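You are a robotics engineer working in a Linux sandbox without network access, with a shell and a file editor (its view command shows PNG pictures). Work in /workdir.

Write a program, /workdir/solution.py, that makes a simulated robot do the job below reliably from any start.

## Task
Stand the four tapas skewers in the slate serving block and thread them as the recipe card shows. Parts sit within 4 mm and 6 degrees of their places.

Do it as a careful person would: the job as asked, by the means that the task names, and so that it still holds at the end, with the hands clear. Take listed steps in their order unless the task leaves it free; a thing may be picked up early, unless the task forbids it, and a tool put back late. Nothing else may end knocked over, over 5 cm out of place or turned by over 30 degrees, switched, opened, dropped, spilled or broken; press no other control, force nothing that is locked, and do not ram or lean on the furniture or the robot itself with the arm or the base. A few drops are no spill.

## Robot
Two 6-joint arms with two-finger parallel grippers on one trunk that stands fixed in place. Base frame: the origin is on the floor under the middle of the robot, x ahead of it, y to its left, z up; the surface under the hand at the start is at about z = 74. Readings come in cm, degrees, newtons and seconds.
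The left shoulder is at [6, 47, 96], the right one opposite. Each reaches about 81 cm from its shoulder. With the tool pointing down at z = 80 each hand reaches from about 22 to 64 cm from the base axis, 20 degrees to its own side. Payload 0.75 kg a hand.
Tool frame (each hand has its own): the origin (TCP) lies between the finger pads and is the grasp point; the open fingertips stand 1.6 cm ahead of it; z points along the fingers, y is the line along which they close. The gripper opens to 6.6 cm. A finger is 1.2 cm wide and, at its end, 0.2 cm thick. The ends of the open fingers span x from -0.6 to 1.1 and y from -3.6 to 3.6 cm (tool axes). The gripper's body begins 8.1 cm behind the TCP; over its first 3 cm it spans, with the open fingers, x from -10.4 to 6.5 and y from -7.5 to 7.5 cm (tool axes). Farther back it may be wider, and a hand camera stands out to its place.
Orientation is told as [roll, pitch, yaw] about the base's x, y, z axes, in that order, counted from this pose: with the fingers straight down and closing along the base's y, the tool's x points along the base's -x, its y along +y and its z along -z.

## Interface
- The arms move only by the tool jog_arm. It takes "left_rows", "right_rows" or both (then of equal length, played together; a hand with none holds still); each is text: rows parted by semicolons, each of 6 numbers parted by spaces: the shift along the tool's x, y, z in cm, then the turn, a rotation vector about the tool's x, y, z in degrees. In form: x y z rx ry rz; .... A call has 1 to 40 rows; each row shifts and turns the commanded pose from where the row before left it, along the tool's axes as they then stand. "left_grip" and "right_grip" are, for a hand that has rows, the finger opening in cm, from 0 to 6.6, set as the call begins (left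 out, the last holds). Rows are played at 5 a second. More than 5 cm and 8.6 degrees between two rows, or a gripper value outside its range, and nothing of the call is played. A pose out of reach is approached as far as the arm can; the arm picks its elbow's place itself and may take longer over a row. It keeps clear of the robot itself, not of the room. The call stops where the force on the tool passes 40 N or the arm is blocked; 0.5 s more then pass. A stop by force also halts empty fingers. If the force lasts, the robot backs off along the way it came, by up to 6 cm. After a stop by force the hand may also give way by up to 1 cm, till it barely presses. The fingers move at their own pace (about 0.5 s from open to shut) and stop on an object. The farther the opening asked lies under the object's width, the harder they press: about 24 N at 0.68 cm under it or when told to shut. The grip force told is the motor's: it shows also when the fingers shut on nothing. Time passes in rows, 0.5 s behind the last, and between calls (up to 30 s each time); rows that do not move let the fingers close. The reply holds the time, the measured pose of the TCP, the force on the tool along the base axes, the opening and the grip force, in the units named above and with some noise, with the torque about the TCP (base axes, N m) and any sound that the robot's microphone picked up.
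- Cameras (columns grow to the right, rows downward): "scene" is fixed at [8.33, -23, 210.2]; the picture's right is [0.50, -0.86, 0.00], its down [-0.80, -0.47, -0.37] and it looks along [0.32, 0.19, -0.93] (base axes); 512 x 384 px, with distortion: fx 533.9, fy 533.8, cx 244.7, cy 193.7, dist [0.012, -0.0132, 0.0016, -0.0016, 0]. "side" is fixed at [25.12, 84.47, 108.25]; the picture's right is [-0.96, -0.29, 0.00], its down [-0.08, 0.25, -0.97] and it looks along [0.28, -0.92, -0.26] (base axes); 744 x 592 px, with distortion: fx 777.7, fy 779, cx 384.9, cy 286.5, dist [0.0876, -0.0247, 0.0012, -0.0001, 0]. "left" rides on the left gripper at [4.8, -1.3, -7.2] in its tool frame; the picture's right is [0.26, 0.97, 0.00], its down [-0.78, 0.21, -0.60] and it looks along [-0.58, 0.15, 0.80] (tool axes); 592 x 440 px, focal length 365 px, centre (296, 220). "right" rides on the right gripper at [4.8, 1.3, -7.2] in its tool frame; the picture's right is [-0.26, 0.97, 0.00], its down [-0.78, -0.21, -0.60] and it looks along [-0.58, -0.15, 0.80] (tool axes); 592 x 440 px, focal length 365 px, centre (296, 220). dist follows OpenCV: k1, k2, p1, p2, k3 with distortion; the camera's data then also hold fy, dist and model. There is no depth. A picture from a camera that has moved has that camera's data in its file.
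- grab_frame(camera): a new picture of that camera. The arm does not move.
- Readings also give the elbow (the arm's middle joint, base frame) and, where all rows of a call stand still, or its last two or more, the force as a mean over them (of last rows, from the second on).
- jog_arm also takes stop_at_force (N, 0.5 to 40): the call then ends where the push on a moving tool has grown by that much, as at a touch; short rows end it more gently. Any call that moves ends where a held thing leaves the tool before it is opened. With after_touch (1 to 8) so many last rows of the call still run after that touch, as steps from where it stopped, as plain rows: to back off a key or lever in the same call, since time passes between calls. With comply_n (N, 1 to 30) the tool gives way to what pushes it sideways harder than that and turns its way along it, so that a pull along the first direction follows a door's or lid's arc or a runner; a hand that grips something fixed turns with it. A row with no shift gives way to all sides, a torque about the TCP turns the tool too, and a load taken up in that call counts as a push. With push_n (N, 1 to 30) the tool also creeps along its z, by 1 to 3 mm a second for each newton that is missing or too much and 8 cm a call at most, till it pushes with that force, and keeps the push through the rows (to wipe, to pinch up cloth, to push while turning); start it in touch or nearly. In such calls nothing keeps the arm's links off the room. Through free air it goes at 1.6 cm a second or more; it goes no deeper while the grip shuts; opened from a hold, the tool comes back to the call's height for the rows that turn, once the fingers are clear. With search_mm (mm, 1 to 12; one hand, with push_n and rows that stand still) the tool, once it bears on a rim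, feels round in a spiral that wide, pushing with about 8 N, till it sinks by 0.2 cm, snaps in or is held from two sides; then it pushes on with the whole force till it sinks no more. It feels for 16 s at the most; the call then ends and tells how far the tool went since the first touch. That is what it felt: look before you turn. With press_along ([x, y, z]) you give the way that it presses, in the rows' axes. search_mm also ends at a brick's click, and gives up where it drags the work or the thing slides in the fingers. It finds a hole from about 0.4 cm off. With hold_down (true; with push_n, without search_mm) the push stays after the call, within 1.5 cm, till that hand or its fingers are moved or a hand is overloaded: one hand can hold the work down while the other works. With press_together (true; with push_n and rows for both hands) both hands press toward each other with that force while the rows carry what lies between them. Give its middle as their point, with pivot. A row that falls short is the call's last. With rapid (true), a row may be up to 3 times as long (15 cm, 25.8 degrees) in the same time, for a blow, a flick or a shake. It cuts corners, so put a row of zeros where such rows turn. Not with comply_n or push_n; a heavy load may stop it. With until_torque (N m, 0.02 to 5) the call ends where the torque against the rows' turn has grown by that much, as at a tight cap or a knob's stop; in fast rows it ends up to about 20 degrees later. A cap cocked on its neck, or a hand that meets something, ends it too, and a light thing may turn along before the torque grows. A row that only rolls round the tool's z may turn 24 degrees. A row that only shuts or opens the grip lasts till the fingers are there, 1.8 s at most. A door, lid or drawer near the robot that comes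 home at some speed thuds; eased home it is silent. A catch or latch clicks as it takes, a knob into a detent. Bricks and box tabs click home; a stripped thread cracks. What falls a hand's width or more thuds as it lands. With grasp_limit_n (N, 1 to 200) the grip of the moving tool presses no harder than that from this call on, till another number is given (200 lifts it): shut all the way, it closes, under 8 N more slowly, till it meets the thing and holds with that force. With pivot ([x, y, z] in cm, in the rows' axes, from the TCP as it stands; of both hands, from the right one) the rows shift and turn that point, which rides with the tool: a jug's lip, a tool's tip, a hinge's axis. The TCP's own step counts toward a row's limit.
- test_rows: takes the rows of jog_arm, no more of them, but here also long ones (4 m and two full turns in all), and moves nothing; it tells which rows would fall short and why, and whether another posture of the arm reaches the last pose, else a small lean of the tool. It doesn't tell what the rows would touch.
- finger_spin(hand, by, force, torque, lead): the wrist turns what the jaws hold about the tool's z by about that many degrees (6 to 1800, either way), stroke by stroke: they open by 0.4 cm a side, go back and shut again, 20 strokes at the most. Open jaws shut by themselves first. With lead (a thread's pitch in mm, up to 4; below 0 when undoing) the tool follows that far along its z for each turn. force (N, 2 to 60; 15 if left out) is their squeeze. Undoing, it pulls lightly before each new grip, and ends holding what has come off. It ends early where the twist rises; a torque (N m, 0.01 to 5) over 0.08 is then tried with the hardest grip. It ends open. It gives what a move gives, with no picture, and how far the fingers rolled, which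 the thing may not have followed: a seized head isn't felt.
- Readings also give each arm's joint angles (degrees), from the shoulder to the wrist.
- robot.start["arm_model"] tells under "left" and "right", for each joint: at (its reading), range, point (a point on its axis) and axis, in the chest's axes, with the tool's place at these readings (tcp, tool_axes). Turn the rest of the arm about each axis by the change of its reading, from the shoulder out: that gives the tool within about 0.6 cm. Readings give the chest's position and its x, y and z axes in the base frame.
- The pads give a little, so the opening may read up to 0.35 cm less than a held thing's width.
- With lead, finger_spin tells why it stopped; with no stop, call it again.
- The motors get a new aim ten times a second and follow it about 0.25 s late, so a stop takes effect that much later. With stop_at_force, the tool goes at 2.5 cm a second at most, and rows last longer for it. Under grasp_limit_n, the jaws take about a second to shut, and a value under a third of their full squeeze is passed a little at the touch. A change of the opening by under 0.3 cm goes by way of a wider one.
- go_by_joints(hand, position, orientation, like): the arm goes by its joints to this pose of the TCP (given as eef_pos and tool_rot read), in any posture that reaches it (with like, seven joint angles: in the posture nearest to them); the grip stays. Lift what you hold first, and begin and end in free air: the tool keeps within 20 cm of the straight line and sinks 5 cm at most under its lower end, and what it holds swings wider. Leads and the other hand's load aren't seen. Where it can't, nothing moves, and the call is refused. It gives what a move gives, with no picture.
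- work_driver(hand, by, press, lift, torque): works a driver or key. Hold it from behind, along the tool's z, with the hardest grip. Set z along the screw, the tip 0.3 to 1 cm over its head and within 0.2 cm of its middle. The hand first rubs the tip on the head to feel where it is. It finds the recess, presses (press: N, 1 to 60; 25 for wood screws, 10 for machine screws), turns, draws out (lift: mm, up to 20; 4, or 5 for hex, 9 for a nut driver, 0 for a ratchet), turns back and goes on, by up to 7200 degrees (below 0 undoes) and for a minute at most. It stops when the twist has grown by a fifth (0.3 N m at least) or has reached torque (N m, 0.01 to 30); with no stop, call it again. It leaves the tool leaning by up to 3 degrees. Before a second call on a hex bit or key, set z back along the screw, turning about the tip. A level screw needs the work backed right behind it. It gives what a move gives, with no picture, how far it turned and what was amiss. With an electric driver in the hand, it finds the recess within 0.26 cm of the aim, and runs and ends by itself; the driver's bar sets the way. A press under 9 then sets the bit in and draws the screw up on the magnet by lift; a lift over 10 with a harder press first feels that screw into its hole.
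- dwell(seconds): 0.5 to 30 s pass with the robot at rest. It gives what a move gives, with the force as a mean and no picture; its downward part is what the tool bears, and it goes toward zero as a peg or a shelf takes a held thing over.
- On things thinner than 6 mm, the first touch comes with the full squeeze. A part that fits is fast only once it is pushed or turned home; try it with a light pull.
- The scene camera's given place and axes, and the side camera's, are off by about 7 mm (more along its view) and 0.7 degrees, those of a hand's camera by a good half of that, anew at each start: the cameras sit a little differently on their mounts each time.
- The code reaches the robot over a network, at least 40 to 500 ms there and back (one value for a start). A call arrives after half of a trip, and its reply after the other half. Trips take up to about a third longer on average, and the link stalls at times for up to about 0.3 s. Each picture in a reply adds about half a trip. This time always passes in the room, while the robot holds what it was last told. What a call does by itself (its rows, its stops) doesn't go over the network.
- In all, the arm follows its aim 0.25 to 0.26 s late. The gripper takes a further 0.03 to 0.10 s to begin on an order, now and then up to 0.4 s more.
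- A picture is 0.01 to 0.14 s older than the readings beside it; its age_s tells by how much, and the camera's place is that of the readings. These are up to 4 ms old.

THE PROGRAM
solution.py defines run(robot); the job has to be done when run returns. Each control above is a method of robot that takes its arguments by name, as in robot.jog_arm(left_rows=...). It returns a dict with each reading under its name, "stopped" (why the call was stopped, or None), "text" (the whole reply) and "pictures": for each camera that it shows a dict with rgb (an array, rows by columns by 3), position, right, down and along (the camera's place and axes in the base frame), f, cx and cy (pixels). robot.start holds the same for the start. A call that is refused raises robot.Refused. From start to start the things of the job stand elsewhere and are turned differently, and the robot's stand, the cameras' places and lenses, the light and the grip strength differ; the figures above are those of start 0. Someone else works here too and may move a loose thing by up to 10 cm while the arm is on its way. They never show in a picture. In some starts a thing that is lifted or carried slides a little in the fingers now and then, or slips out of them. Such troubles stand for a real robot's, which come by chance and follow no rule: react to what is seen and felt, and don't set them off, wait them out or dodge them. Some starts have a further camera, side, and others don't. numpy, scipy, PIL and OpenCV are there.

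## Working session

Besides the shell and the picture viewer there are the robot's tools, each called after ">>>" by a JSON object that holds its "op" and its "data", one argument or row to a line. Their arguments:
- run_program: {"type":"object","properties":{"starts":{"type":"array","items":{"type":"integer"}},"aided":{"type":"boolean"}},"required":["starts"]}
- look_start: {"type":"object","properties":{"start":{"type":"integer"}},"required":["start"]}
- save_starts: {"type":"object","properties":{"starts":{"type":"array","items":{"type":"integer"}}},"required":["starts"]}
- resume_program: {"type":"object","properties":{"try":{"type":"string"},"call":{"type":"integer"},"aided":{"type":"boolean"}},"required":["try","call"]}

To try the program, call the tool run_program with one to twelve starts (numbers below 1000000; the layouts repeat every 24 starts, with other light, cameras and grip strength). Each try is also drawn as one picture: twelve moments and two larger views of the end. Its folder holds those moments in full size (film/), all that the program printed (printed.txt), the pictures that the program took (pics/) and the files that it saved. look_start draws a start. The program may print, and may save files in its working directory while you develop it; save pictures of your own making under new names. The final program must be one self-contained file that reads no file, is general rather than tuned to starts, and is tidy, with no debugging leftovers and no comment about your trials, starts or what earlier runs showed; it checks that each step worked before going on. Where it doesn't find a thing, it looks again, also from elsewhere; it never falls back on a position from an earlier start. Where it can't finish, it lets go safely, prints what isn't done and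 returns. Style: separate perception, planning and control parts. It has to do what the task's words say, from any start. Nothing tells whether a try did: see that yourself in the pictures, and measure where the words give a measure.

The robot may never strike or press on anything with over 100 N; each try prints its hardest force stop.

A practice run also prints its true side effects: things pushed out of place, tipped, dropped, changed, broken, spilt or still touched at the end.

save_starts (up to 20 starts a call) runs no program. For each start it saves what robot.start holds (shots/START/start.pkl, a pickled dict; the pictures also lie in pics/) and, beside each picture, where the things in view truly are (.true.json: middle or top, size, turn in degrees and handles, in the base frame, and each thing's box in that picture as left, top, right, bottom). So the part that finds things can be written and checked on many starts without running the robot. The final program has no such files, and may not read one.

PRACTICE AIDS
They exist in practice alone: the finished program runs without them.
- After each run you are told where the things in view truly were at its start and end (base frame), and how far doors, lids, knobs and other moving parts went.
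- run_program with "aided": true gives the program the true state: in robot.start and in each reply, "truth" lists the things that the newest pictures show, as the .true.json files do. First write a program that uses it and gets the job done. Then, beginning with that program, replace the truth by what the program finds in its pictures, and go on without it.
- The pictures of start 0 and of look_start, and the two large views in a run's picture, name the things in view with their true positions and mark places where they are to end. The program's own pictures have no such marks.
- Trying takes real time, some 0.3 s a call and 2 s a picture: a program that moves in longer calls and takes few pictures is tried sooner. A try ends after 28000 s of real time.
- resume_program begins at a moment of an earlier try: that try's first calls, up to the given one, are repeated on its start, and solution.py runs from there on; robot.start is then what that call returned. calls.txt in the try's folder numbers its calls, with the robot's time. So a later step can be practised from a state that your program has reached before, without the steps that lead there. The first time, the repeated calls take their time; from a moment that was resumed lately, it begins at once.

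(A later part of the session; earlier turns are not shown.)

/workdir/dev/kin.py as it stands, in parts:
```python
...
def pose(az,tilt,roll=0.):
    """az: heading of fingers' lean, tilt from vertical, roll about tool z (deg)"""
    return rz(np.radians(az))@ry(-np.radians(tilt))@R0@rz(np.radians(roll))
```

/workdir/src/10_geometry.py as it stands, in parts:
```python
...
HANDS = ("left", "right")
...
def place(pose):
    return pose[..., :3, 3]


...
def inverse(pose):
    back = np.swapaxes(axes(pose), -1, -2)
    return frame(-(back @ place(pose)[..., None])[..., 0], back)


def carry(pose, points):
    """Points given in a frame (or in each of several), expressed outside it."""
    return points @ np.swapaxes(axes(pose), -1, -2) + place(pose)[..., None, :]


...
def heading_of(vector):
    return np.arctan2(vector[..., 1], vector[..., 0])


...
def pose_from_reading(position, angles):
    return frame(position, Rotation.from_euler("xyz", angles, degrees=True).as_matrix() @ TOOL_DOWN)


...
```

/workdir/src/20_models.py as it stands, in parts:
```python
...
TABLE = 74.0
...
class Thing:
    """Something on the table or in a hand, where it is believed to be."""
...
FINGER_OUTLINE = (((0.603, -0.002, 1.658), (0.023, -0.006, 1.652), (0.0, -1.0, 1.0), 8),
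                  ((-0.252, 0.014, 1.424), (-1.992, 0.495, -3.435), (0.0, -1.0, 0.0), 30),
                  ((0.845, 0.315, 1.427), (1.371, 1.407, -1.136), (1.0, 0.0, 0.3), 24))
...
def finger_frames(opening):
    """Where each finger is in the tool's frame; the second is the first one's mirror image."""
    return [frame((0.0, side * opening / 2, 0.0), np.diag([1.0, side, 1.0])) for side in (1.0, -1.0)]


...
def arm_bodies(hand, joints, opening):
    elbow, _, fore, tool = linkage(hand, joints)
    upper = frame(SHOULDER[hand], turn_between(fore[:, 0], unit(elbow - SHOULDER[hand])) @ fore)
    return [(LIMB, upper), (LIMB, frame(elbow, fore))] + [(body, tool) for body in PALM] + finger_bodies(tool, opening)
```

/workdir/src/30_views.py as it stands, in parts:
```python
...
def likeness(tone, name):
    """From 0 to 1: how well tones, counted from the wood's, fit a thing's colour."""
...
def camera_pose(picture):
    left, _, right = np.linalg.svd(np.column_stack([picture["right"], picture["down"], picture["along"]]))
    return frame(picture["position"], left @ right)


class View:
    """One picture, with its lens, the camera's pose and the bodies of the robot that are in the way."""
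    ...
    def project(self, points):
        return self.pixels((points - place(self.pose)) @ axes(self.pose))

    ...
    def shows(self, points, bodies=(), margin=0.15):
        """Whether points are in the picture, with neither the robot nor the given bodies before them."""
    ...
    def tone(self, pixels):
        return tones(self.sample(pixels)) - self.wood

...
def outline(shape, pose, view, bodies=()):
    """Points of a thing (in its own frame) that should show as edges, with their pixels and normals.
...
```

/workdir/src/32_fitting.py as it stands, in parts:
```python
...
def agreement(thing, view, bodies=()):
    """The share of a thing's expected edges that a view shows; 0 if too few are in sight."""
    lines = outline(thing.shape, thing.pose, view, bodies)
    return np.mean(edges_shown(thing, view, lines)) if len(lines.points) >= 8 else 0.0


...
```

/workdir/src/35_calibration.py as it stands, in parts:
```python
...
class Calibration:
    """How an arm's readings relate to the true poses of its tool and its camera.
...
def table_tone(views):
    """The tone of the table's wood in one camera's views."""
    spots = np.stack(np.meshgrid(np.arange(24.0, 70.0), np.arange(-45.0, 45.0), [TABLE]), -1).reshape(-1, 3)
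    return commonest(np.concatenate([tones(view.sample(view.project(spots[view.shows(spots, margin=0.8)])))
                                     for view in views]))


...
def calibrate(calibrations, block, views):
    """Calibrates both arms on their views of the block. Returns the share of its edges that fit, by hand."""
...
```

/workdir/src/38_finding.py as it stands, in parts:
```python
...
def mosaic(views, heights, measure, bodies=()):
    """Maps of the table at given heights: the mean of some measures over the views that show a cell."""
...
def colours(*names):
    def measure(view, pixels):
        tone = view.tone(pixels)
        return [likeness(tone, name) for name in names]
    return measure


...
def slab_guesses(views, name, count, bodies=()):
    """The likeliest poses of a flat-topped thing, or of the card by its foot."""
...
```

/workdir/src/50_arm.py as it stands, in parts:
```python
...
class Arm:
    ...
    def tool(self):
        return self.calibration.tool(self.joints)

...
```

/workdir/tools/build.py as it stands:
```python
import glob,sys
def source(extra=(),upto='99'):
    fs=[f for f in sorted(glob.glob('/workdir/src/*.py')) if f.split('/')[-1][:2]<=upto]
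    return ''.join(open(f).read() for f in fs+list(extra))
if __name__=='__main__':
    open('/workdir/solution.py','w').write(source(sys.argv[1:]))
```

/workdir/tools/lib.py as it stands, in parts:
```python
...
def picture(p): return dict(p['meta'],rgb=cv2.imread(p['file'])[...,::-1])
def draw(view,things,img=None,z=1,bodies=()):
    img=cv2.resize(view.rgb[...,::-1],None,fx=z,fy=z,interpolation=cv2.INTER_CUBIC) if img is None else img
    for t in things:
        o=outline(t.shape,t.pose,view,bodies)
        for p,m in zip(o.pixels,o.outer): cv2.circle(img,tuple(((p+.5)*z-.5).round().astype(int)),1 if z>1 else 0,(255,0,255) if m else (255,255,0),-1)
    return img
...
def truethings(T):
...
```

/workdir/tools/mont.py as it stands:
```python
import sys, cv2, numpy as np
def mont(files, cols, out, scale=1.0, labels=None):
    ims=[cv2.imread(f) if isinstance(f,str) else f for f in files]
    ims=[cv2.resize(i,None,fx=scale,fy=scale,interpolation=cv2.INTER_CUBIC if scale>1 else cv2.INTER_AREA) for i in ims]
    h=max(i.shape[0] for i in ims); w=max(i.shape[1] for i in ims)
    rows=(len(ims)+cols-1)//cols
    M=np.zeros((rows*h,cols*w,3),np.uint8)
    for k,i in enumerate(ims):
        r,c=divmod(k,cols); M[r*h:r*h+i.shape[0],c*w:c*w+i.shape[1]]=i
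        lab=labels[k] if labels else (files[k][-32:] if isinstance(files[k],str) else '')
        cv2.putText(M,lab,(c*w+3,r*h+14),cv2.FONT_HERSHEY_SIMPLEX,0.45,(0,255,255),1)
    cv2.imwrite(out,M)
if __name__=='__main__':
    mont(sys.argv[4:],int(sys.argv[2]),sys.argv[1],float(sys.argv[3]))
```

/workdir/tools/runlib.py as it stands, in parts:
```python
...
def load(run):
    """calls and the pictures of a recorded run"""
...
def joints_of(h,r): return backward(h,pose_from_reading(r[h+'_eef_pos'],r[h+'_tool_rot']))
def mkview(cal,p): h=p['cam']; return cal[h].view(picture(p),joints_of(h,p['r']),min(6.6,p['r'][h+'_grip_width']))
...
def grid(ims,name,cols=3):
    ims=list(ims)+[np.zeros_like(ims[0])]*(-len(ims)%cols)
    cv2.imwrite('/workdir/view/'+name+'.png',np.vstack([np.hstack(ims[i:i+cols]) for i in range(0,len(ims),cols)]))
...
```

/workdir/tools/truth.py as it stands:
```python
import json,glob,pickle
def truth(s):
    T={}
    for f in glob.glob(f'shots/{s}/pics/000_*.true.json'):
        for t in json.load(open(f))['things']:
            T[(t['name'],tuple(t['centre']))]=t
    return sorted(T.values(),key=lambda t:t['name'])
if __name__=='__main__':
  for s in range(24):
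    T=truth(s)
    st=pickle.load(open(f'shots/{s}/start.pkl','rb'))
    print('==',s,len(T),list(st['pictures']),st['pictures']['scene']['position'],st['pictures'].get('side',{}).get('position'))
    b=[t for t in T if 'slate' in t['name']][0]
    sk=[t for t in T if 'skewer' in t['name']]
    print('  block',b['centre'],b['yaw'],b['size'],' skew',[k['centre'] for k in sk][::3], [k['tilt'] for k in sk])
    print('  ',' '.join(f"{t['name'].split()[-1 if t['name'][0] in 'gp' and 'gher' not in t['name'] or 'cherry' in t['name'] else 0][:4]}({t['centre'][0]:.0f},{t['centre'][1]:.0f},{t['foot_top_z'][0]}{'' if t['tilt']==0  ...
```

View /workdir/runs/030_start60015/film.png

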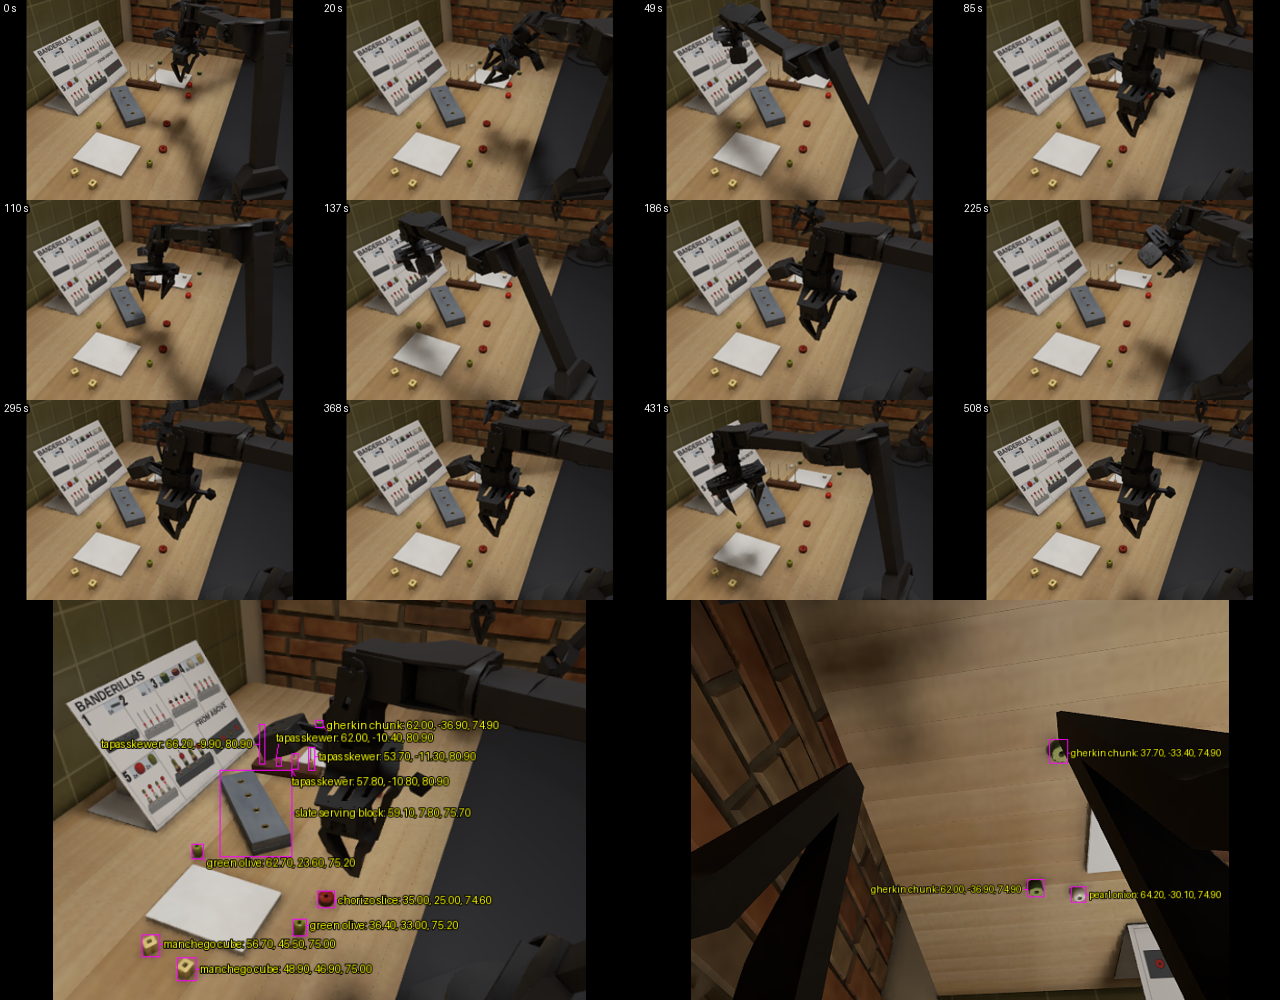

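```bash
cd /workdir; cat tools/runlib.py; cat tools/t_cal.py; cat src/32_fitting.py; sed -n 1,201p src/30_views.py
```

```text
from lib import *
def load(run):
    """calls and the pictures of a recorded run"""
    C=pickle.load(open(run+'/calls.pkl','rb'))
    files=[f for f in sorted(glob.glob(run+'/pics/*.png'),key=lambda f:int(f.split('/')[-1].split('_')[0])) if '/000_' not in f]
    P=[]; last=C[0][2]
    for k,(n,kw,r) in enumerate(C):
        if k==0 or isinstance(r,str): continue
        if 'left_eef_pos' in r: last=r
        if n=='grab_frame':
            c=kw['camera']; P.append(dict(call=k,cam=c,meta=r['pictures'][c],file=files[len(P)] if len(P)<len(files) else None,r=last,truth=r.get('truth')))
            assert P[-1]['file'] is None or c in P[-1]['file'],(P[-1]['file'],c)
    return C,P
def joints_of(h,r): return backward(h,pose_from_reading(r[h+'_eef_pos'],r[h+'_tool_rot']))
def mkview(cal,p): h=p['cam']; return cal[h].view(picture(p),joints_of(h,p['r']),min(6.6,p['r'][h+'_grip_width']))
def calibrated(run,verbose=True):
    s=int(run.split('start')[1])
    if os.path.exists(run+'/calls.pkl'):
        C,P=load(run); st=C[0][2]; sel={h:[p for p in P if p['cam']==h][1:9] for h in HANDS}
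    else:
        st=start(s); P=oldrun(run); sel={h:[p for p in P if p['cam']==h and p['tag'] in ('cal','')][:12] for h in HANDS}
    cal={h:Calibration(h,inverse(pose_from_reading(st[h+'_eef_pos'],st[h+'_tool_rot']))@camera_pose(st['pictures'][h]),View(start(0)['pictures'][h])) for h in HANDS}
    views={h:[mkview(cal,p) for p in sel[h]] for h in HANDS}
    T=truethings(truth(s%24)); b=[x for x in T if x.name=='block'][0]; true=b.pose.copy(); t=time.time()
    q=calibrate(cal,b,views); off=b.pose@inverse(true)
    if verbose:
        print(run,q,'blk err',twist_of(inverse(true)@b.pose),'%.1f s'%(time.time()-t))
        for h in HANDS: e=cal[h].errors; print('  ',np.degrees(e[:6]),np.degrees(e[6:10]),e[10:13],np.degrees(e[13:16]),e[16:])
    for x in T:
        if x is not b: x.pose=off@x.pose
    return cal,b,T,P,off
def surveyed(run):
    cal,b,T,P,off=calibrated(run,False); V=[]
    for p in P:
        if p['cam'] in HANDS:
            v=mkview(cal,p); o=[h for h in HANDS if h!=p['cam']][0]; v.screens+=arm_bodies(o,joints_of(o,p['r']),6.6); V.append(v)
    p=P[0]; sc=View(picture(p)); sc.screens=[x for h in HANDS for x in arm_bodies(h,joints_of(h,p['r']),6.6)]; sc.wood=table_tone([sc])
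    return cal,b,T,V,sc
RUNS=[f'runs/010_start{s}' for s in (1,2,6,11,13,14,15,16,19,21,22,23)]
class Replay:
    def __init__(s,run):
        s.run=run='/workdir/runs/'+run; s.C,s.P=load(run); st=s.C[0][2]; s.by={p['call']:p for p in s.P}
        s.cal={h:Calibration(h,inverse(pose_from_reading(st[h+'_eef_pos'],st[h+'_tool_rot']))@camera_pose(st['pictures'][h]),View(dict(st['pictures'][h],rgb=np.zeros((440,592,3),np.uint8)))) for h in HANDS}
        s.states=sorted(int(f[-8:-4]) for f in glob.glob(run+'/state_*.pkl')); s.table(0)
    def table(s,call):
        n=max([k for k in s.states if k<=call] or s.states[:1]); d=s.state=pickle.load(open(s.run+'/state_%04d.pkl'%n,'rb'))
        for h in HANDS: s.cal[h].errors=d['errors'][h]; s.cal[h].wood=d['wood'][h]
        t=Table([Thing(*x) for x in d['slabs']]); t.unsure=set(); t.loose=[Thing(*x) for x in d['loose']]; t.stacks=[[Thing(*x) for x in k] for k in d['stacks']]
        return t
    def view(s,call): return mkview(s.cal,s.by[call])
    def pics(s,a,b): return [k for k in s.by if a<=k<=b]
    def show(s,calls,name,cols=3,z=0.7):
        ims=[]
        for k in calls:
            im=cv2.resize(cv2.imread(s.by[k]['file']),(int(592*z),int(440*z)),interpolation=cv2.INTER_AREA); cv2.putText(im,str(k),(4,16),0,.6,(0,255,255),2); ims.append(im)
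        grid(ims,name,cols)
def grid(ims,name,cols=3):
    ims=list(ims)+[np.zeros_like(ims[0])]*(-len(ims)%cols)
    cv2.imwrite('/workdir/view/'+name+'.png',np.vstack([np.hstack(ims[i:i+cols]) for i in range(0,len(ims),cols)]))
def commands(C):
    """per jog call: dict(call,hand,cmds (rows x6), q0, q1, t0,t1, force)"""
    cmd={h:None for h in HANDS}; out=[]; last=C[0][2]
    for k,(n,kw,r) in enumerate(C):
        if k==0 or isinstance(r,str) or 'left_eef_pos' not in r: continue
        if n=='go_by_joints': cmd[kw['hand']]=pose_from_reading(kw['position'],kw['orientation'])
        if n=='jog_arm':
            h='left' if 'left_rows' in kw else 'right'
            if cmd[h] is not None:
                before=backward(h,cmd[h]); P=[]
                for row in kw[h+'_rows'].split(';'):
                    v=np.array(row.split(),float); cmd[h]=cmd[h]@frame(v[:3],turn(np.radians(v[3:]))); P.append(cmd[h])
                out.append(dict(call=k,hand=h,c0=before,cmds=backward(h,np.array(P)),q0=joints_of(h,last),q1=joints_of(h,r),t0=last['clock'],t1=r['clock'],force=r[h+'_force'],stopped=r['stopped'],w=r[h+'_grip_width']))
                if r['stopped']: cmd[h]=None
        last=r
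    return out
def views(R,a,b):
    V=[]
    for k in R.pics(a,b):
        p=R.by[k]
        if p['cam'] not in HANDS: continue
        v=R.view(k); o=[h for h in HANDS if h!=p['cam']][0]; v.screens+=arm_bodies(o,joints_of(o,p['r']),6.6); v.k=k; V.append(v)
    return V
from lib import *
def calibrated(run,n=12,tags=('cal','')):
    s=int(run.split('start')[1]); st=start(s); P=oldrun(run)
    cal={h:Calibration(h,inverse(pose_from_reading(st[h+'_eef_pos'],st[h+'_tool_rot']))@camera_pose(st['pictures'][h])) for h in HANDS}
    views={h:[cal[h].view(picture(p),p['r'][h+'_grip_width']) for p in [p for p in P if p['cam']==h and p['tag'] in tags][:n]] for h in HANDS}
    b=[x for x in truethings(truth(s)) if x.name=='block'][0]; true=b.pose.copy(); b.pose=b.pose@flat_nudge(np.array([1.5,-1.5,.05])); t=time.time()
    q=calibrate(cal,b,views)
    print(run,q,'blk err',twist_of(inverse(true)@b.pose),'%.1f s'%(time.time()-t))
    for h in HANDS: e=cal[h].errors; print('  ',np.degrees(e[:6]),np.degrees(e[6:10]),e[10:13],np.degrees(e[13:16]),e[16:],'\n     ',np.array([agreement(b,v) for v in views[h]]))
    return cal,b,views,P
if __name__=='__main__':
    for r in sys.argv[1:]: calibrated(r)


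# =============================================================================
# Perception: fitting a thing's pose to pictures
# =============================================================================

Fit = namedtuple("Fit", "pose edges colour")


def leeway(tilt, yaw, sideways, height):
    """How far a pose may be off: turns in degrees and shifts in cm."""
    return np.array([*np.radians([tilt, tilt, yaw]), sideways, sideways, height]) + 1e-4


def best_shift(view, thing, lines, reach):
    """The shift in the picture, up to a reach in pixels, at which an outline fits best."""
    some = slice(None, None, max(1, len(lines.pixels) // 60))
    pixels, normals, outer = lines.pixels[some], lines.normals[some], lines.outer[some]
    depth = np.clip(0.25 * view.scale(place(thing.pose)), 2.0, 5.0) * normals[outer]
    shift, step = np.zeros(2), max(1.0, reach / 10)
    while step >= 0.7:
        steps = np.arange(-(reach // step), reach // step + 1) * step
        shifts = shift + np.stack(np.meshgrid(steps, steps), -1).reshape(-1, 2)
        at = pixels + shifts[:, None]
        seen = view.within(at)
        contrast = view.contrast(at, normals * max(1.0, step / 2.5))
        merit = np.mean(contrast / (contrast + 2 * FAINTEST_EDGE) * seen, 1)
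        if outer.any() and thing.name != "skewer":
            wide = depth * max(1.0, step / 3)
            inside, outside = (likeness(view.tone(at[:, outer] + side * wide), thing.name) for side in (-1, 1))
            merit += 0.6 * np.mean((inside - outside) * seen[:, outer], 1)
        shift, reach, step = shifts[merit.argmax()], step, step / 2
    return shift


def edges_shown(thing, view, lines, shift=(0.0, 0.0)):
    """From 0 to 1 for each point of an outline: whether the picture has an edge there."""
    offsets, strength = view.find_edges(lines.pixels + shift, lines.normals * lines.zooms, 3)
    tolerance = max(1.0, 0.05 * view.scale(place(thing.pose)))
    return np.clip(strength / FAINTEST_EDGE - 1.0, 0.0, 1.0) * np.exp(-0.5 * (offsets / tolerance) ** 2)


def colour_shown(thing, view, lines, shift):
    """From 0 to 1 for each point of an outline: whether the thing's colour lies inside it."""
    depth = np.clip(0.3 * view.scale(place(thing.pose)), 2.0, 8.0)
    return likeness(view.tone((lines.pixels + shift - depth * lines.normals)[lines.outer]), thing.name)


def agreement(thing, view, bodies=()):
    """The share of a thing's expected edges that a view shows; 0 if too few are in sight."""
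    lines = outline(thing.shape, thing.pose, view, bodies)
    return np.mean(edges_shown(thing, view, lines)) if len(lines.points) >= 8 else 0.0


def fit(thing, views, spread, search=0.0, bodies=(), slack=0.03, pivot=None, reaches=(0.25, 0.14, 0.08)):
    """The pose near a thing's believed one that best fits the edges in some views.

    The spread tells how far the belief may be off in the pivot's frame, the search how far to look
    for the thing in each picture and the slack how far each camera may be off, both in cm.
    """
    pivot = frame(place(thing.pose)) if pivot is None else pivot
    relative = inverse(pivot) @ thing.pose
    trial, shifts = Thing(thing.name, thing.pose), {}
    for view in views:
        lines = outline(thing.shape, thing.pose, view, bodies)
        if len(lines.points) >= 10:
            reach = search * view.scale(place(thing.pose))
            shifts[view] = best_shift(view, thing, lines, reach) if search else np.zeros(2)
    slack = np.broadcast_to(slack, len(views))[[view in shifts for view in views]]
    views = list(shifts)
    if not views:
        return Fit(thing.pose, 0.0, 0.0)
    scales = np.array([view.scale(place(thing.pose)) for view in views])
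    spread = np.concatenate([spread, np.repeat(0.4 + slack * scales, 2)])
    values = np.zeros(len(spread))
    for reach in reaches:
        sightings = [sight_edges(view, outline(thing.shape, trial.pose, view, bodies), max(2.0, reach * scale),
                                 shifts[view]) for view, scale in zip(views, scales)]
        if not values.any():
            values[6:] = np.concatenate(list(shifts.values()))

        def residuals(probe):
            pose = pivot @ nudge(probe[:, :6]) @ relative
            return np.concatenate([misses(view, inverse(view.pose) @ pose, sighting)
                                   + probe[:, 6 + 2 * k:8 + 2 * k] @ sighting.normals.T
                                   for k, (view, sighting) in enumerate(zip(views, sightings))], -1)

        weights = np.concatenate([0.3 * sighting.weights for sighting in sightings])
        values = settle(residuals, values, spread, weights, max(0.6, 0.3 * reach * scales.mean()))
        trial.pose = pivot @ nudge(values[:6]) @ relative
        shifts = dict(zip(views, values[6:].reshape(-1, 2)))
    shown = [(view, outline(thing.shape, trial.pose, view, bodies)) for view in views]
    edges = np.concatenate([edges_shown(trial, view, lines, shifts[view]) for view, lines in shown])
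    colour = np.concatenate([colour_shown(trial, view, lines, shifts[view]) for view, lines in shown])
    return Fit(trial.pose, edges.sum() / (len(edges) + 3), colour.sum() / (len(colour) + 1))


# =============================================================================
# Perception: pictures, colours and edges
# =============================================================================

# Each colour is a stroke in the plane of log(red / green) and log(green / blue), counted from the
# table's wood: its two ends, its width, and the range of log brightness.
COLOURS = {"wood": ((-0.04, -0.05), (0.05, 0.1), 0.04, (-1.4, 0.5)),
           "block": ((-0.22, -0.37), (-0.04, -0.14), 0.06, (-1.8, 0.05)),
           "rack": ((0.15, -0.2), (0.35, 0.0), 0.08, (-2.0, -0.45)),
           "board": ((-0.2, -0.3), (-0.1, -0.15), 0.06, (-0.3, 0.9)),
           "card": ((-0.2, -0.3), (-0.08, -0.15), 0.06, (-0.2, 0.9)),
           "skewer": ((0.0, 0.0), (0.12, 0.2), 0.08, (-1.4, 0.6)),
           "onion": ((-0.2, -0.3), (-0.06, -0.06), 0.05, (-1.0, 0.9)),
           "manchego": ((-0.11, 0.05), (0.04, 0.45), 0.05, (-1.2, 0.8)),
           "olive": ((-0.2, 0.25), (-0.13, 0.8), 0.06, (-1.7, 0.5)),
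           "gherkin": ((-0.22, 0.05), (-0.36, 0.45), 0.07, (-2.2, 0.6)),
           "chorizo": ((0.4, -0.22), (0.9, 0.05), 0.12, (-2.6, -0.1)),
           "tomato": ((0.95, -0.05), (1.35, 0.5), 0.14, (-2.6, -0.1))}
TONES = np.array([[0.0, 1.0, 0.0], [1.0, -1.0, 1.0], [0.0, 0.0, -1.0]], np.float32)
OPPONENTS = np.array([[0.35, 1.0, 0.7], [0.5, -1.0, 0.7], [0.15, 0.0, -1.4]], np.float32)


def tones(rgb):
    """Log brightness, log(red / green) and log(green / blue)."""
    return np.log(np.asarray(rgb, np.float32) + 6.0) @ TONES


def likeness(tone, name):
    """From 0 to 1: how well tones, counted from the wood's, fit a thing's colour."""
    start, end, width, (darkest, brightest) = COLOURS[name]
    stroke = np.subtract(end, start, dtype=np.float32)
    hue = tone[..., 1:] - np.float32(start)
    hue = hue - np.clip(hue @ stroke / (stroke @ stroke), 0.0, 1.0)[..., None] * stroke
    light = tone[..., 0] - np.clip(tone[..., 0], darkest, brightest)
    return np.exp(-0.5 * (np.sum(hue * hue, -1) / width**2 + (light / 0.15) ** 2))


def commonest(tone):
    """The tone that most of the given ones gather round."""
    centre = np.median(tone, axis=0)
    for width in (0.15, 0.1, 0.07, 0.05):
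        distance = np.linalg.norm(tone[:, 1:] - centre[1:], axis=1)
        centre = np.median(tone[distance <= max(width, np.percentile(distance, 10))], axis=0)
    return centre


def camera_pose(picture):
    left, _, right = np.linalg.svd(np.column_stack([picture["right"], picture["down"], picture["along"]]))
    return frame(picture["position"], left @ right)


class View:
    """One picture, with its lens, the camera's pose and the bodies of the robot that are in the way."""

    def __init__(self, picture):
        self.rgb = cv2.GaussianBlur(np.ascontiguousarray(picture["rgb"]), (0, 0), 0.6)
        self.size = np.array(self.rgb.shape[1::-1])
        self.focal = np.array([picture["f"], picture.get("fy", picture["f"])])
        self.centre = np.array([picture["cx"], picture["cy"]]) - 0.5
        self.radial = picture.get("dist", (0.0, 0.0))[:2]
        self.pose = camera_pose(picture)
        self.wood = np.zeros(3, np.float32)
        self.screens = []
        self.joints = self.tool = self.opening = None

    def pixels(self, local):
        """Pixels of points in the camera's frame."""
        flat = np.clip(local[..., :2] / np.maximum(local[..., 2:], 1e-3), -3.0, 3.0)
        away = np.minimum(np.sum(flat * flat, -1, keepdims=True), 1.0)
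        pixels = flat * (1.0 + self.radial[0] * away + self.radial[1] * away**2) * self.focal + self.centre
        return np.where(local[..., 2:] > 1.0, pixels, -1000.0)

    def project(self, points):
        return self.pixels((points - place(self.pose)) @ axes(self.pose))

    def scale(self, point):
        """Pixels to the centimetre at a point."""
        return self.focal[0] / max(2.0, (point - place(self.pose)) @ self.pose[:3, 2])

    def within(self, pixels, border=3.0):
        return np.all((pixels > border) & (pixels < self.size - 1 - border), -1)

    def shows(self, points, bodies=(), margin=0.15):
        """Whether points are in the picture, with neither the robot nor the given bodies before them."""
        seen = self.within(self.project(points))
        for group, beyond in ((self.screens, abs(margin)), (bodies, margin)):
            for body, pose in group:
                if seen.any():
                    local = (np.vstack([place(self.pose), points[seen]]) - place(pose)) @ axes(pose)
                    seen[seen] = ~body.cuts(local[0], local[1:], beyond)
        return seen

    def sample(self, pixels, image=None):
        """The colours (or another image's values) at any array of pixels."""
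        image = self.rgb if image is None else image
        count = pixels[..., 0].size
        grid = np.zeros((count // 1024 + 1, 1024, 2), np.float32)
        grid.reshape(-1, 2)[:count] = pixels.reshape(-1, 2)
        values = cv2.remap(image, grid, None, cv2.INTER_LINEAR, borderMode=cv2.BORDER_REPLICATE)
        values = values.reshape((-1,) + image.shape[2:])[:count]
        return values.reshape(pixels.shape[:-1] + image.shape[2:]).astype(np.float32)

    def tone(self, pixels):
        return tones(self.sample(pixels)) - self.wood

    def contrast(self, pixels, normals):
        """The strength of an edge at each pixel, across the given normals."""
        ahead, behind = self.sample(pixels + 1.2 * normals), self.sample(pixels - 1.2 * normals)
        return np.linalg.norm((ahead - behind) @ OPPONENTS, axis=-1) / (0.25 * (ahead + behind).max(-1) + 15.0)

    def thin_line(self, pixels):
        """From 0 to 1 for rows of pixels: whether a line a few pixels wide runs along the row by each."""
        along = unit(pixels[..., -1:, :] - pixels[..., :1, :])[..., None, :]
        across = pixels[..., None, :] + np.arange(-6.0, 6.1)[:, None] * along[..., ::-1] * [1.0, -1.0]
        profile = sum(self.sample(across + step * along) for step in (-1.5, 0.0, 1.5)) / 3.0
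        left, middle, right = profile[..., :-8, :], profile[..., 4:-4, :], profile[..., 8:, :]
        ridge, slope = (np.linalg.norm(change @ OPPONENTS, axis=-1) for change in (middle - (left + right) / 2, left - right))
        strength = (ridge - slope) / (0.25 * (left + right).max(-1) + 15.0)
        return np.clip(strength.max(-1) / 0.25 - 0.3, 0.0, 1.0)

    def find_edges(self, pixels, normals, reach):
        """The offset of the clearest edge near each pixel along its normal, and that edge's strength."""
        step = 0.5 if reach <= 6 else 1.0
        offsets = np.arange(-reach - 3 * step, reach + 3.1 * step, step)
        across = pixels[:, None] + offsets[:, None] * normals[:, None]
        along = (normals[:, ::-1] * [1.0, -1.0])[:, None]
        profile = sum(self.sample(across + side * along) for side in (-1.5, 0.0, 1.5)) / 3.0
        change = (profile[:, 4:] + profile[:, 3:-1] - profile[:, 1:-3] - profile[:, :-4]) @ OPPONENTS
        slope = np.linalg.norm(change, axis=-1) * 0.4 / step
        strength = slope / (0.5 * profile[:, 2:-2].max(-1) + 15.0)
        offsets = offsets[3:-3]
        peaks = (slope[:, 1:-1] >= slope[:, :-2]) & (slope[:, 1:-1] > slope[:, 2:])
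        merit = peaks * np.sqrt(strength[:, 1:-1]) * np.exp(-0.7 * (offsets / reach) ** 2)
        rows, best = np.arange(len(pixels)), merit.argmax(1)
        before, top, after = (slope[rows, best + k] for k in range(3))
        fraction = np.clip(0.5 * (before - after) / np.minimum(before - 2 * top + after, -1e-6), -0.5, 0.5)
        return offsets[best] + step * fraction, strength[rows, best + 1] * peaks[rows, best]


Outline = namedtuple("Outline", "points pixels normals zooms outer marked")
Sighting = namedtuple("Sighting", "points pixels normals weights")
FAINTEST_EDGE = 0.06


def outline(shape, pose, view, bodies=()):
    """Points of a thing (in its own frame) that should show as edges, with their pixels and normals.

    The zoom of a point tells how much nearer to the camera it is than the thing's origin.
    """
    seen_from = inverse(view.pose) @ pose
    eye = place(inverse(seen_from))
    sight = unit(eye - shape.points)
    first, second = np.sum(shape.first * sight, 1), np.sum(shape.second * sight, 1)
    outer = (first > 0) != (second > 0)
    index = np.flatnonzero(outer | (shape.sharp & (np.minimum(first, second) > 0.17)))
    pixels = view.pixels(carry(seen_from, shape.points[index]))
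    inside = view.within(pixels)
    index, pixels = index[inside], pixels[inside]
    if len(index):
        cells = np.floor(pixels / max(2.0, shape.spacing * view.scale(place(pose))))
        index = index[np.unique(cells @ [1.0, 1000.0], return_index=True)[1]]
        index = index[view.shows(carry(pose, shape.points[index]), bodies, 0.07)]
    for number, part in enumerate(shape.parts if len(shape.parts) > 1 else ()):
        index = index[(shape.part[index] == number) | ~part.cuts(eye, shape.points[index], 0.04)]
    across = np.cross(shape.tangents[index], sight[index])
    outward = shape.first[index] * np.abs(second[index, None]) + shape.second[index] * np.abs(first[index, None])
    across = np.where(outer[index, None], outward, across)
    local = carry(seen_from, shape.points[index])
    return Outline(shape.points[index], view.pixels(local), unit(across @ axes(seen_from)[:2].T),
                   np.clip(seen_from[2, 3] / local[:, 2:], 1.0, 4.0), outer[index], shape.marked[index])


def sight_edges(view, lines, reach, shift=(0.0, 0.0)):
    """Where the edges of an outline are found in the picture."""
    pixels = lines.pixels + shift
    offsets, strength = view.find_edges(pixels, lines.normals * lines.zooms, reach)
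    weights = np.clip((strength - FAINTEST_EDGE) / (2 * FAINTEST_EDGE), 0.0, 1.0)
    return Sighting(lines.points, pixels + offsets[:, None] * lines.normals * lines.zooms,
                    lines.normals / lines.zooms, weights)


def misses(view, seen_from, sighting):
    """Pixels by which a thing, posed so in the camera's frame, misses its sighted edges."""
    return np.sum((view.pixels(carry(seen_from, sighting.points)) - sighting.pixels) * sighting.normals, -1)


def settle(residuals, start, spread, weights, softness, rounds=3):
    """Robust least squares about a start that is known to within the given spreads.

    The function for the residuals takes a stack of parameter vectors.
    """
    values, steps = np.array(start, float), 1e-4 * np.eye(len(start))
    for _ in range(rounds):
        probes = residuals(np.vstack([values, values + steps]))
        slopes = (probes[1:] - probes[0]) / 1e-4
        trust = weights / (1.0 + (probes[0] / softness) ** 2) / softness**2
        normal = (slopes * trust) @ slopes.T + np.diag(1.0 / spread**2)
        values -= np.linalg.solve(normal, slopes @ (trust * probes[0]) + values / spread**2)
    return values
```

```bash
cd /workdir; cat > tools/t_cal2.py <<'E'
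from runlib import *
def setup(run,upto=45):
    C,P=load(run); st=C[0][2]
    cal={h:Calibration(h,inverse(pose_from_reading(st[h+'_eef_pos'],st[h+'_tool_rot']))@camera_pose(st['pictures'][h]),View(dict(st['pictures'][h],rgb=np.zeros((440,592,3),np.uint8)))) for h in HANDS}
    p=P[0]; sc=View(picture(p)); sc.screens=[x for h in HANDS for x in arm_bodies(h,joints_of(h,p['r']),6.6)]; sc.wood=table_tone([sc])
    b=Thing('block',slab_guesses([sc],'block',3)[0])
    V={h:[mkview(cal,p) for p in P if p['cam']==h and p['call']<=upto] for h in HANDS}
    return cal,b,V,sc
if __name__=='__main__':
    run=sys.argv[1]
    cal,b,V,sc=setup(run,40); print('guess',place(b.pose),np.degrees(heading_of(b.pose[:3,0])))
    print(calibrate(cal,b,V),place(b.pose),np.degrees(heading_of(b.pose[:3,0])))
    ims=[]
    for h in HANDS:
        e=cal[h].errors; print('  ',np.degrees(e[:6]),np.degrees(e[6:10]),e[10:13],np.degrees(e[13:16]),e[16:],'\n     ',np.array([agreement(b,v) for v in V[h]]),cal[h].wood)
    for v in V['left']:
        im=np.ascontiguousarray(v.rgb[...,::-1]).copy()
        for q in outline(b.shape,b.pose,v).pixels: cv2.circle(im,(int(q[0]),int(q[1])),1,(0,255,0),-1)
        for f in finger_frames(v.opening):
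            for s_,e_,o_,c_ in FINGER_OUTLINE:
                for q in v.project(carry(v.tool@f,np.linspace(s_,e_,c_))): cv2.circle(im,(int(q[0]),int(q[1])),1,(255,0,255),-1)
        ims.append(cv2.resize(im,None,fx=.75,fy=.75,interpolation=cv2.INTER_AREA))
    grid(ims,'cal',3)
E
python3 tools/build.py >/dev/null; cat py; cat tools/lib.py | head -30; ./py tools/t_cal2.py runs/030_start60015
```

```text
#!/bin/bash
export OMP_NUM_THREADS=1 PYTHONPATH=$PYTHONPATH:/workdir/tools
exec python3 "$@"
import glob,sys,pickle,json,time,os
sys.path.insert(0,'/workdir/tools')
for _f in sorted(glob.glob('/workdir/src/*.py')): exec(compile(open(_f).read(),_f,'exec'))
from mont import mont
from truth import truth
np.set_printoptions(precision=2,suppress=True,linewidth=200)
def start(s): return pickle.load(open(f'/workdir/shots/{s}/start.pkl','rb'))
def oldrun(run):
    L=pickle.load(open(run+'/log.pkl','rb')); out=[]
    files=[f for f in sorted(glob.glob(run+'/pics/*.png')) if '/000_' not in f]
    for e in L:
        if e['kind']!='pic': continue
        for c,cam in e['r']['cams'].items():
            out.append(dict(cam=c,tag=e['tag'],r=e['r'],file=files[len(out)],meta=cam))
    return out
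def picture(p): return dict(p['meta'],rgb=cv2.imread(p['file'])[...,::-1])
def draw(view,things,img=None,z=1,bodies=()):
    img=cv2.resize(view.rgb[...,::-1],None,fx=z,fy=z,interpolation=cv2.INTER_CUBIC) if img is None else img
    for t in things:
        o=outline(t.shape,t.pose,view,bodies)
        for p,m in zip(o.pixels,o.outer): cv2.circle(img,tuple(((p+.5)*z-.5).round().astype(int)),1 if z>1 else 0,(255,0,255) if m else (255,255,0),-1)
    return img
def crop(view,t,r=2.6,size=200,mark=True,bodies=(),centre=None):
    c=place(t.pose) if centre is None else centre; u=view.project(c[None])[0]; k=size/(2*r*view.scale(c))
    M=np.array([[k,0,size/2-k*u[0]],[0,k,size/2-k*u[1]]]); img=cv2.warpAffine(view.rgb[...,::-1].copy(),M,(size,size),flags=cv2.INTER_CUBIC)
    if mark:
        o=outline(t.shape,t.pose,view,bodies)
        for p,m in zip(o.pixels,o.outer): cv2.circle(img,tuple((M@np.r_[p,1]).round().astype(int)),0 if size<250 else 1,(255,0,255) if m else (255,255,0),-1)
    return img
SHORT={'slate serving block':'block','tapas skewer':'skewer','chorizo slice':'chorizo','manchego cube':'manchego','green olive':'olive','gherkin chunk':'gherkin','pearl onion':'onion','cherry tomato':'tomato'}
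guess [54. 12. 74.] 136.0
{'left': np.float64(0.45551149550695813), 'right': np.float64(0.920294353700934)} [57.5  10.78 74.  ] 137.44557385486033
   [-0.09  0.12  0.29  3.54 -1.41 -0.19] [-0.33 -0.73  0.4  -0.59] [-0.01 -0.9  -0.14] [ 0.38 -0.24  0.14] [ 0.31 -0.08  0.37] 
      [0.45 0.44 0.46 0.57 0.51 0.56 0.31 0.21] [4.93 0.21 0.3 ]
   [-0.08 -0.3   0.35  5.52 -0.74  1.7 ] [ 0.26 -0.08  0.03  0.03] [0.01 0.9  0.35] [ 0.   -0.16  0.02] [ 0.1  -0.02 -0.62] 
      [0.9  0.92 0.92 0.88 0.92 0.95 0.92 0.96] [4.84 0.2  0.29]
```

View /workdir/view/cal.png

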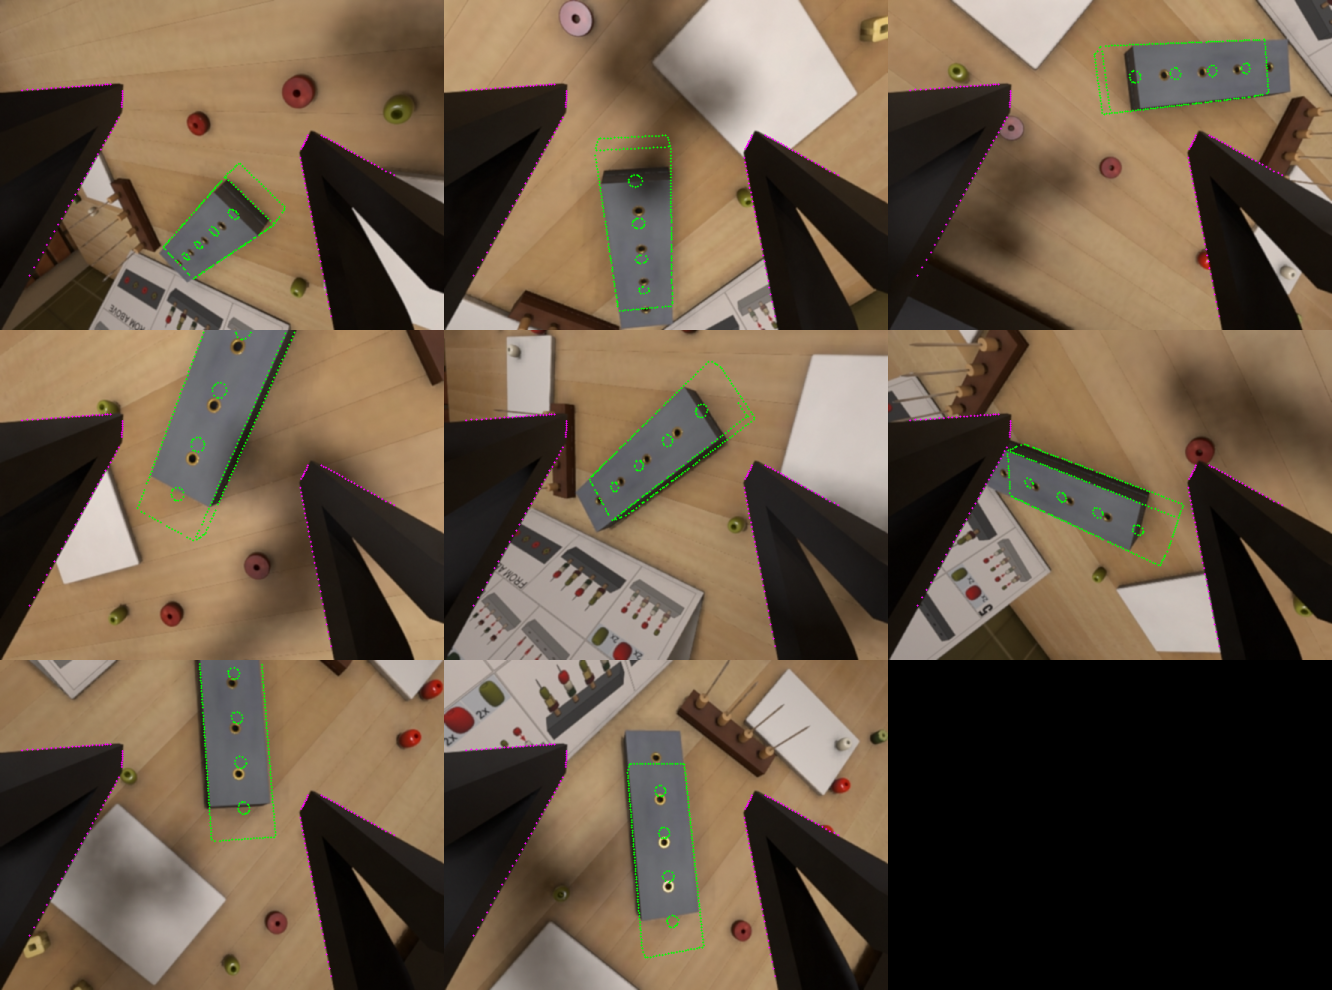

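```bash
cd /workdir; cat > tools/_a.py <<'E'
from t_cal2 import *
cal,b,V,sc=setup('runs/030_start60015',40)
im=draw(sc,[b],z=2)
col,wood=mosaic([sc],TABLE+3.4,colours('block','wood'))
print(sc.wood)
yy,xx=np.mgrid[:384,:512]; t=sc.tone(np.stack([xx,yy],-1).astype(np.float32))
L=cv2.resize((likeness(t,'block')*255).astype(np.uint8),None,fx=2,fy=2)
cv2.imwrite('view/a.png',np.hstack([im[100:600,200:800],np.dstack([L]*3)[100:600,200:800]]))
tb=[x for x in truethings(truth(15)) if x.name=='block'][0]
pts=carry(tb.pose,np.array([[x,1.8,3.4] for x in range(-11,12,2)],float)); print(sc.tone(sc.project(pts)), sc.shows(pts))
E
./py tools/_a.py; grep -n "def calibration_poses" -A22 src/42_looks.py
```

```text
[4.97 0.16 0.31]
[[-0.22 -0.21 -0.35]
 [-0.22 -0.22 -0.35]
 [-0.23 -0.21 -0.36]
 [-0.24 -0.21 -0.36]
 [-0.26 -0.22 -0.35]
 [-0.26 -0.21 -0.35]
 [-0.26 -0.21 -0.34]
 [-0.23 -0.22 -0.35]
 [-0.24 -0.21 -0.35]
 [-0.26 -0.21 -0.38]
 [-0.27 -0.19 -0.36]
 [-0.24 -0.05 -0.12]] [ True  True  True  True  True  True  True  True  True  True  True  True]
40:def calibration_poses(calibration, room, block, random, count=8):
41-    """Tool poses that show the block from postures as unlike each other as can be."""
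42-    tools = lookouts(calibration, room, random)
43-    seen = prospects(calibration, tools, carry(block.pose, block.shape.skin[::6]))
44-    merit = np.mean(np.minimum(seen, 11.0), 1)
45-    tools = tools[merit >= min(0.8 * merit.max(), np.sort(merit)[-5 * count])]
46-    joints = calibration.joints_for(tools) * [2.0, 2.0, 1.5, 1.5, 1.5, 0.8]
47-    chosen = [int(np.argmin(np.linalg.norm(joints - joints.mean(0), axis=1)))]
48-    while len(chosen) < count:
49-        chosen.append(int(np.linalg.norm(joints[:, None] - joints[chosen], axis=2).min(1).argmax()))
50-    return list(tools[chosen])
51-
52-
53-def worth(calibration, tools, points):
54-    """From 0 to 1 for each tool pose and point: whether the camera would see it steeply and from near."""
55-    steep = unit(place(tools @ calibration.mount())[:, None] - points)[..., 2]
56-    return np.clip(prospects(calibration, tools, points) / 4.0 - 1.5, 0.0, 1.0) * np.clip(4.0 * steep - 2.0, 0.0, 1.0)
57-
58-
59-def covering_poses(calibrations, room, points, wanted, random):
60-    """For each hand, tool poses that between them show each point as often as is wanted."""
61-    options = {hand: lookouts(calibrations[hand], room, random) for hand in HANDS}
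62-    worths = np.concatenate([worth(calibrations[hand], options[hand], points) for hand in HANDS])
```

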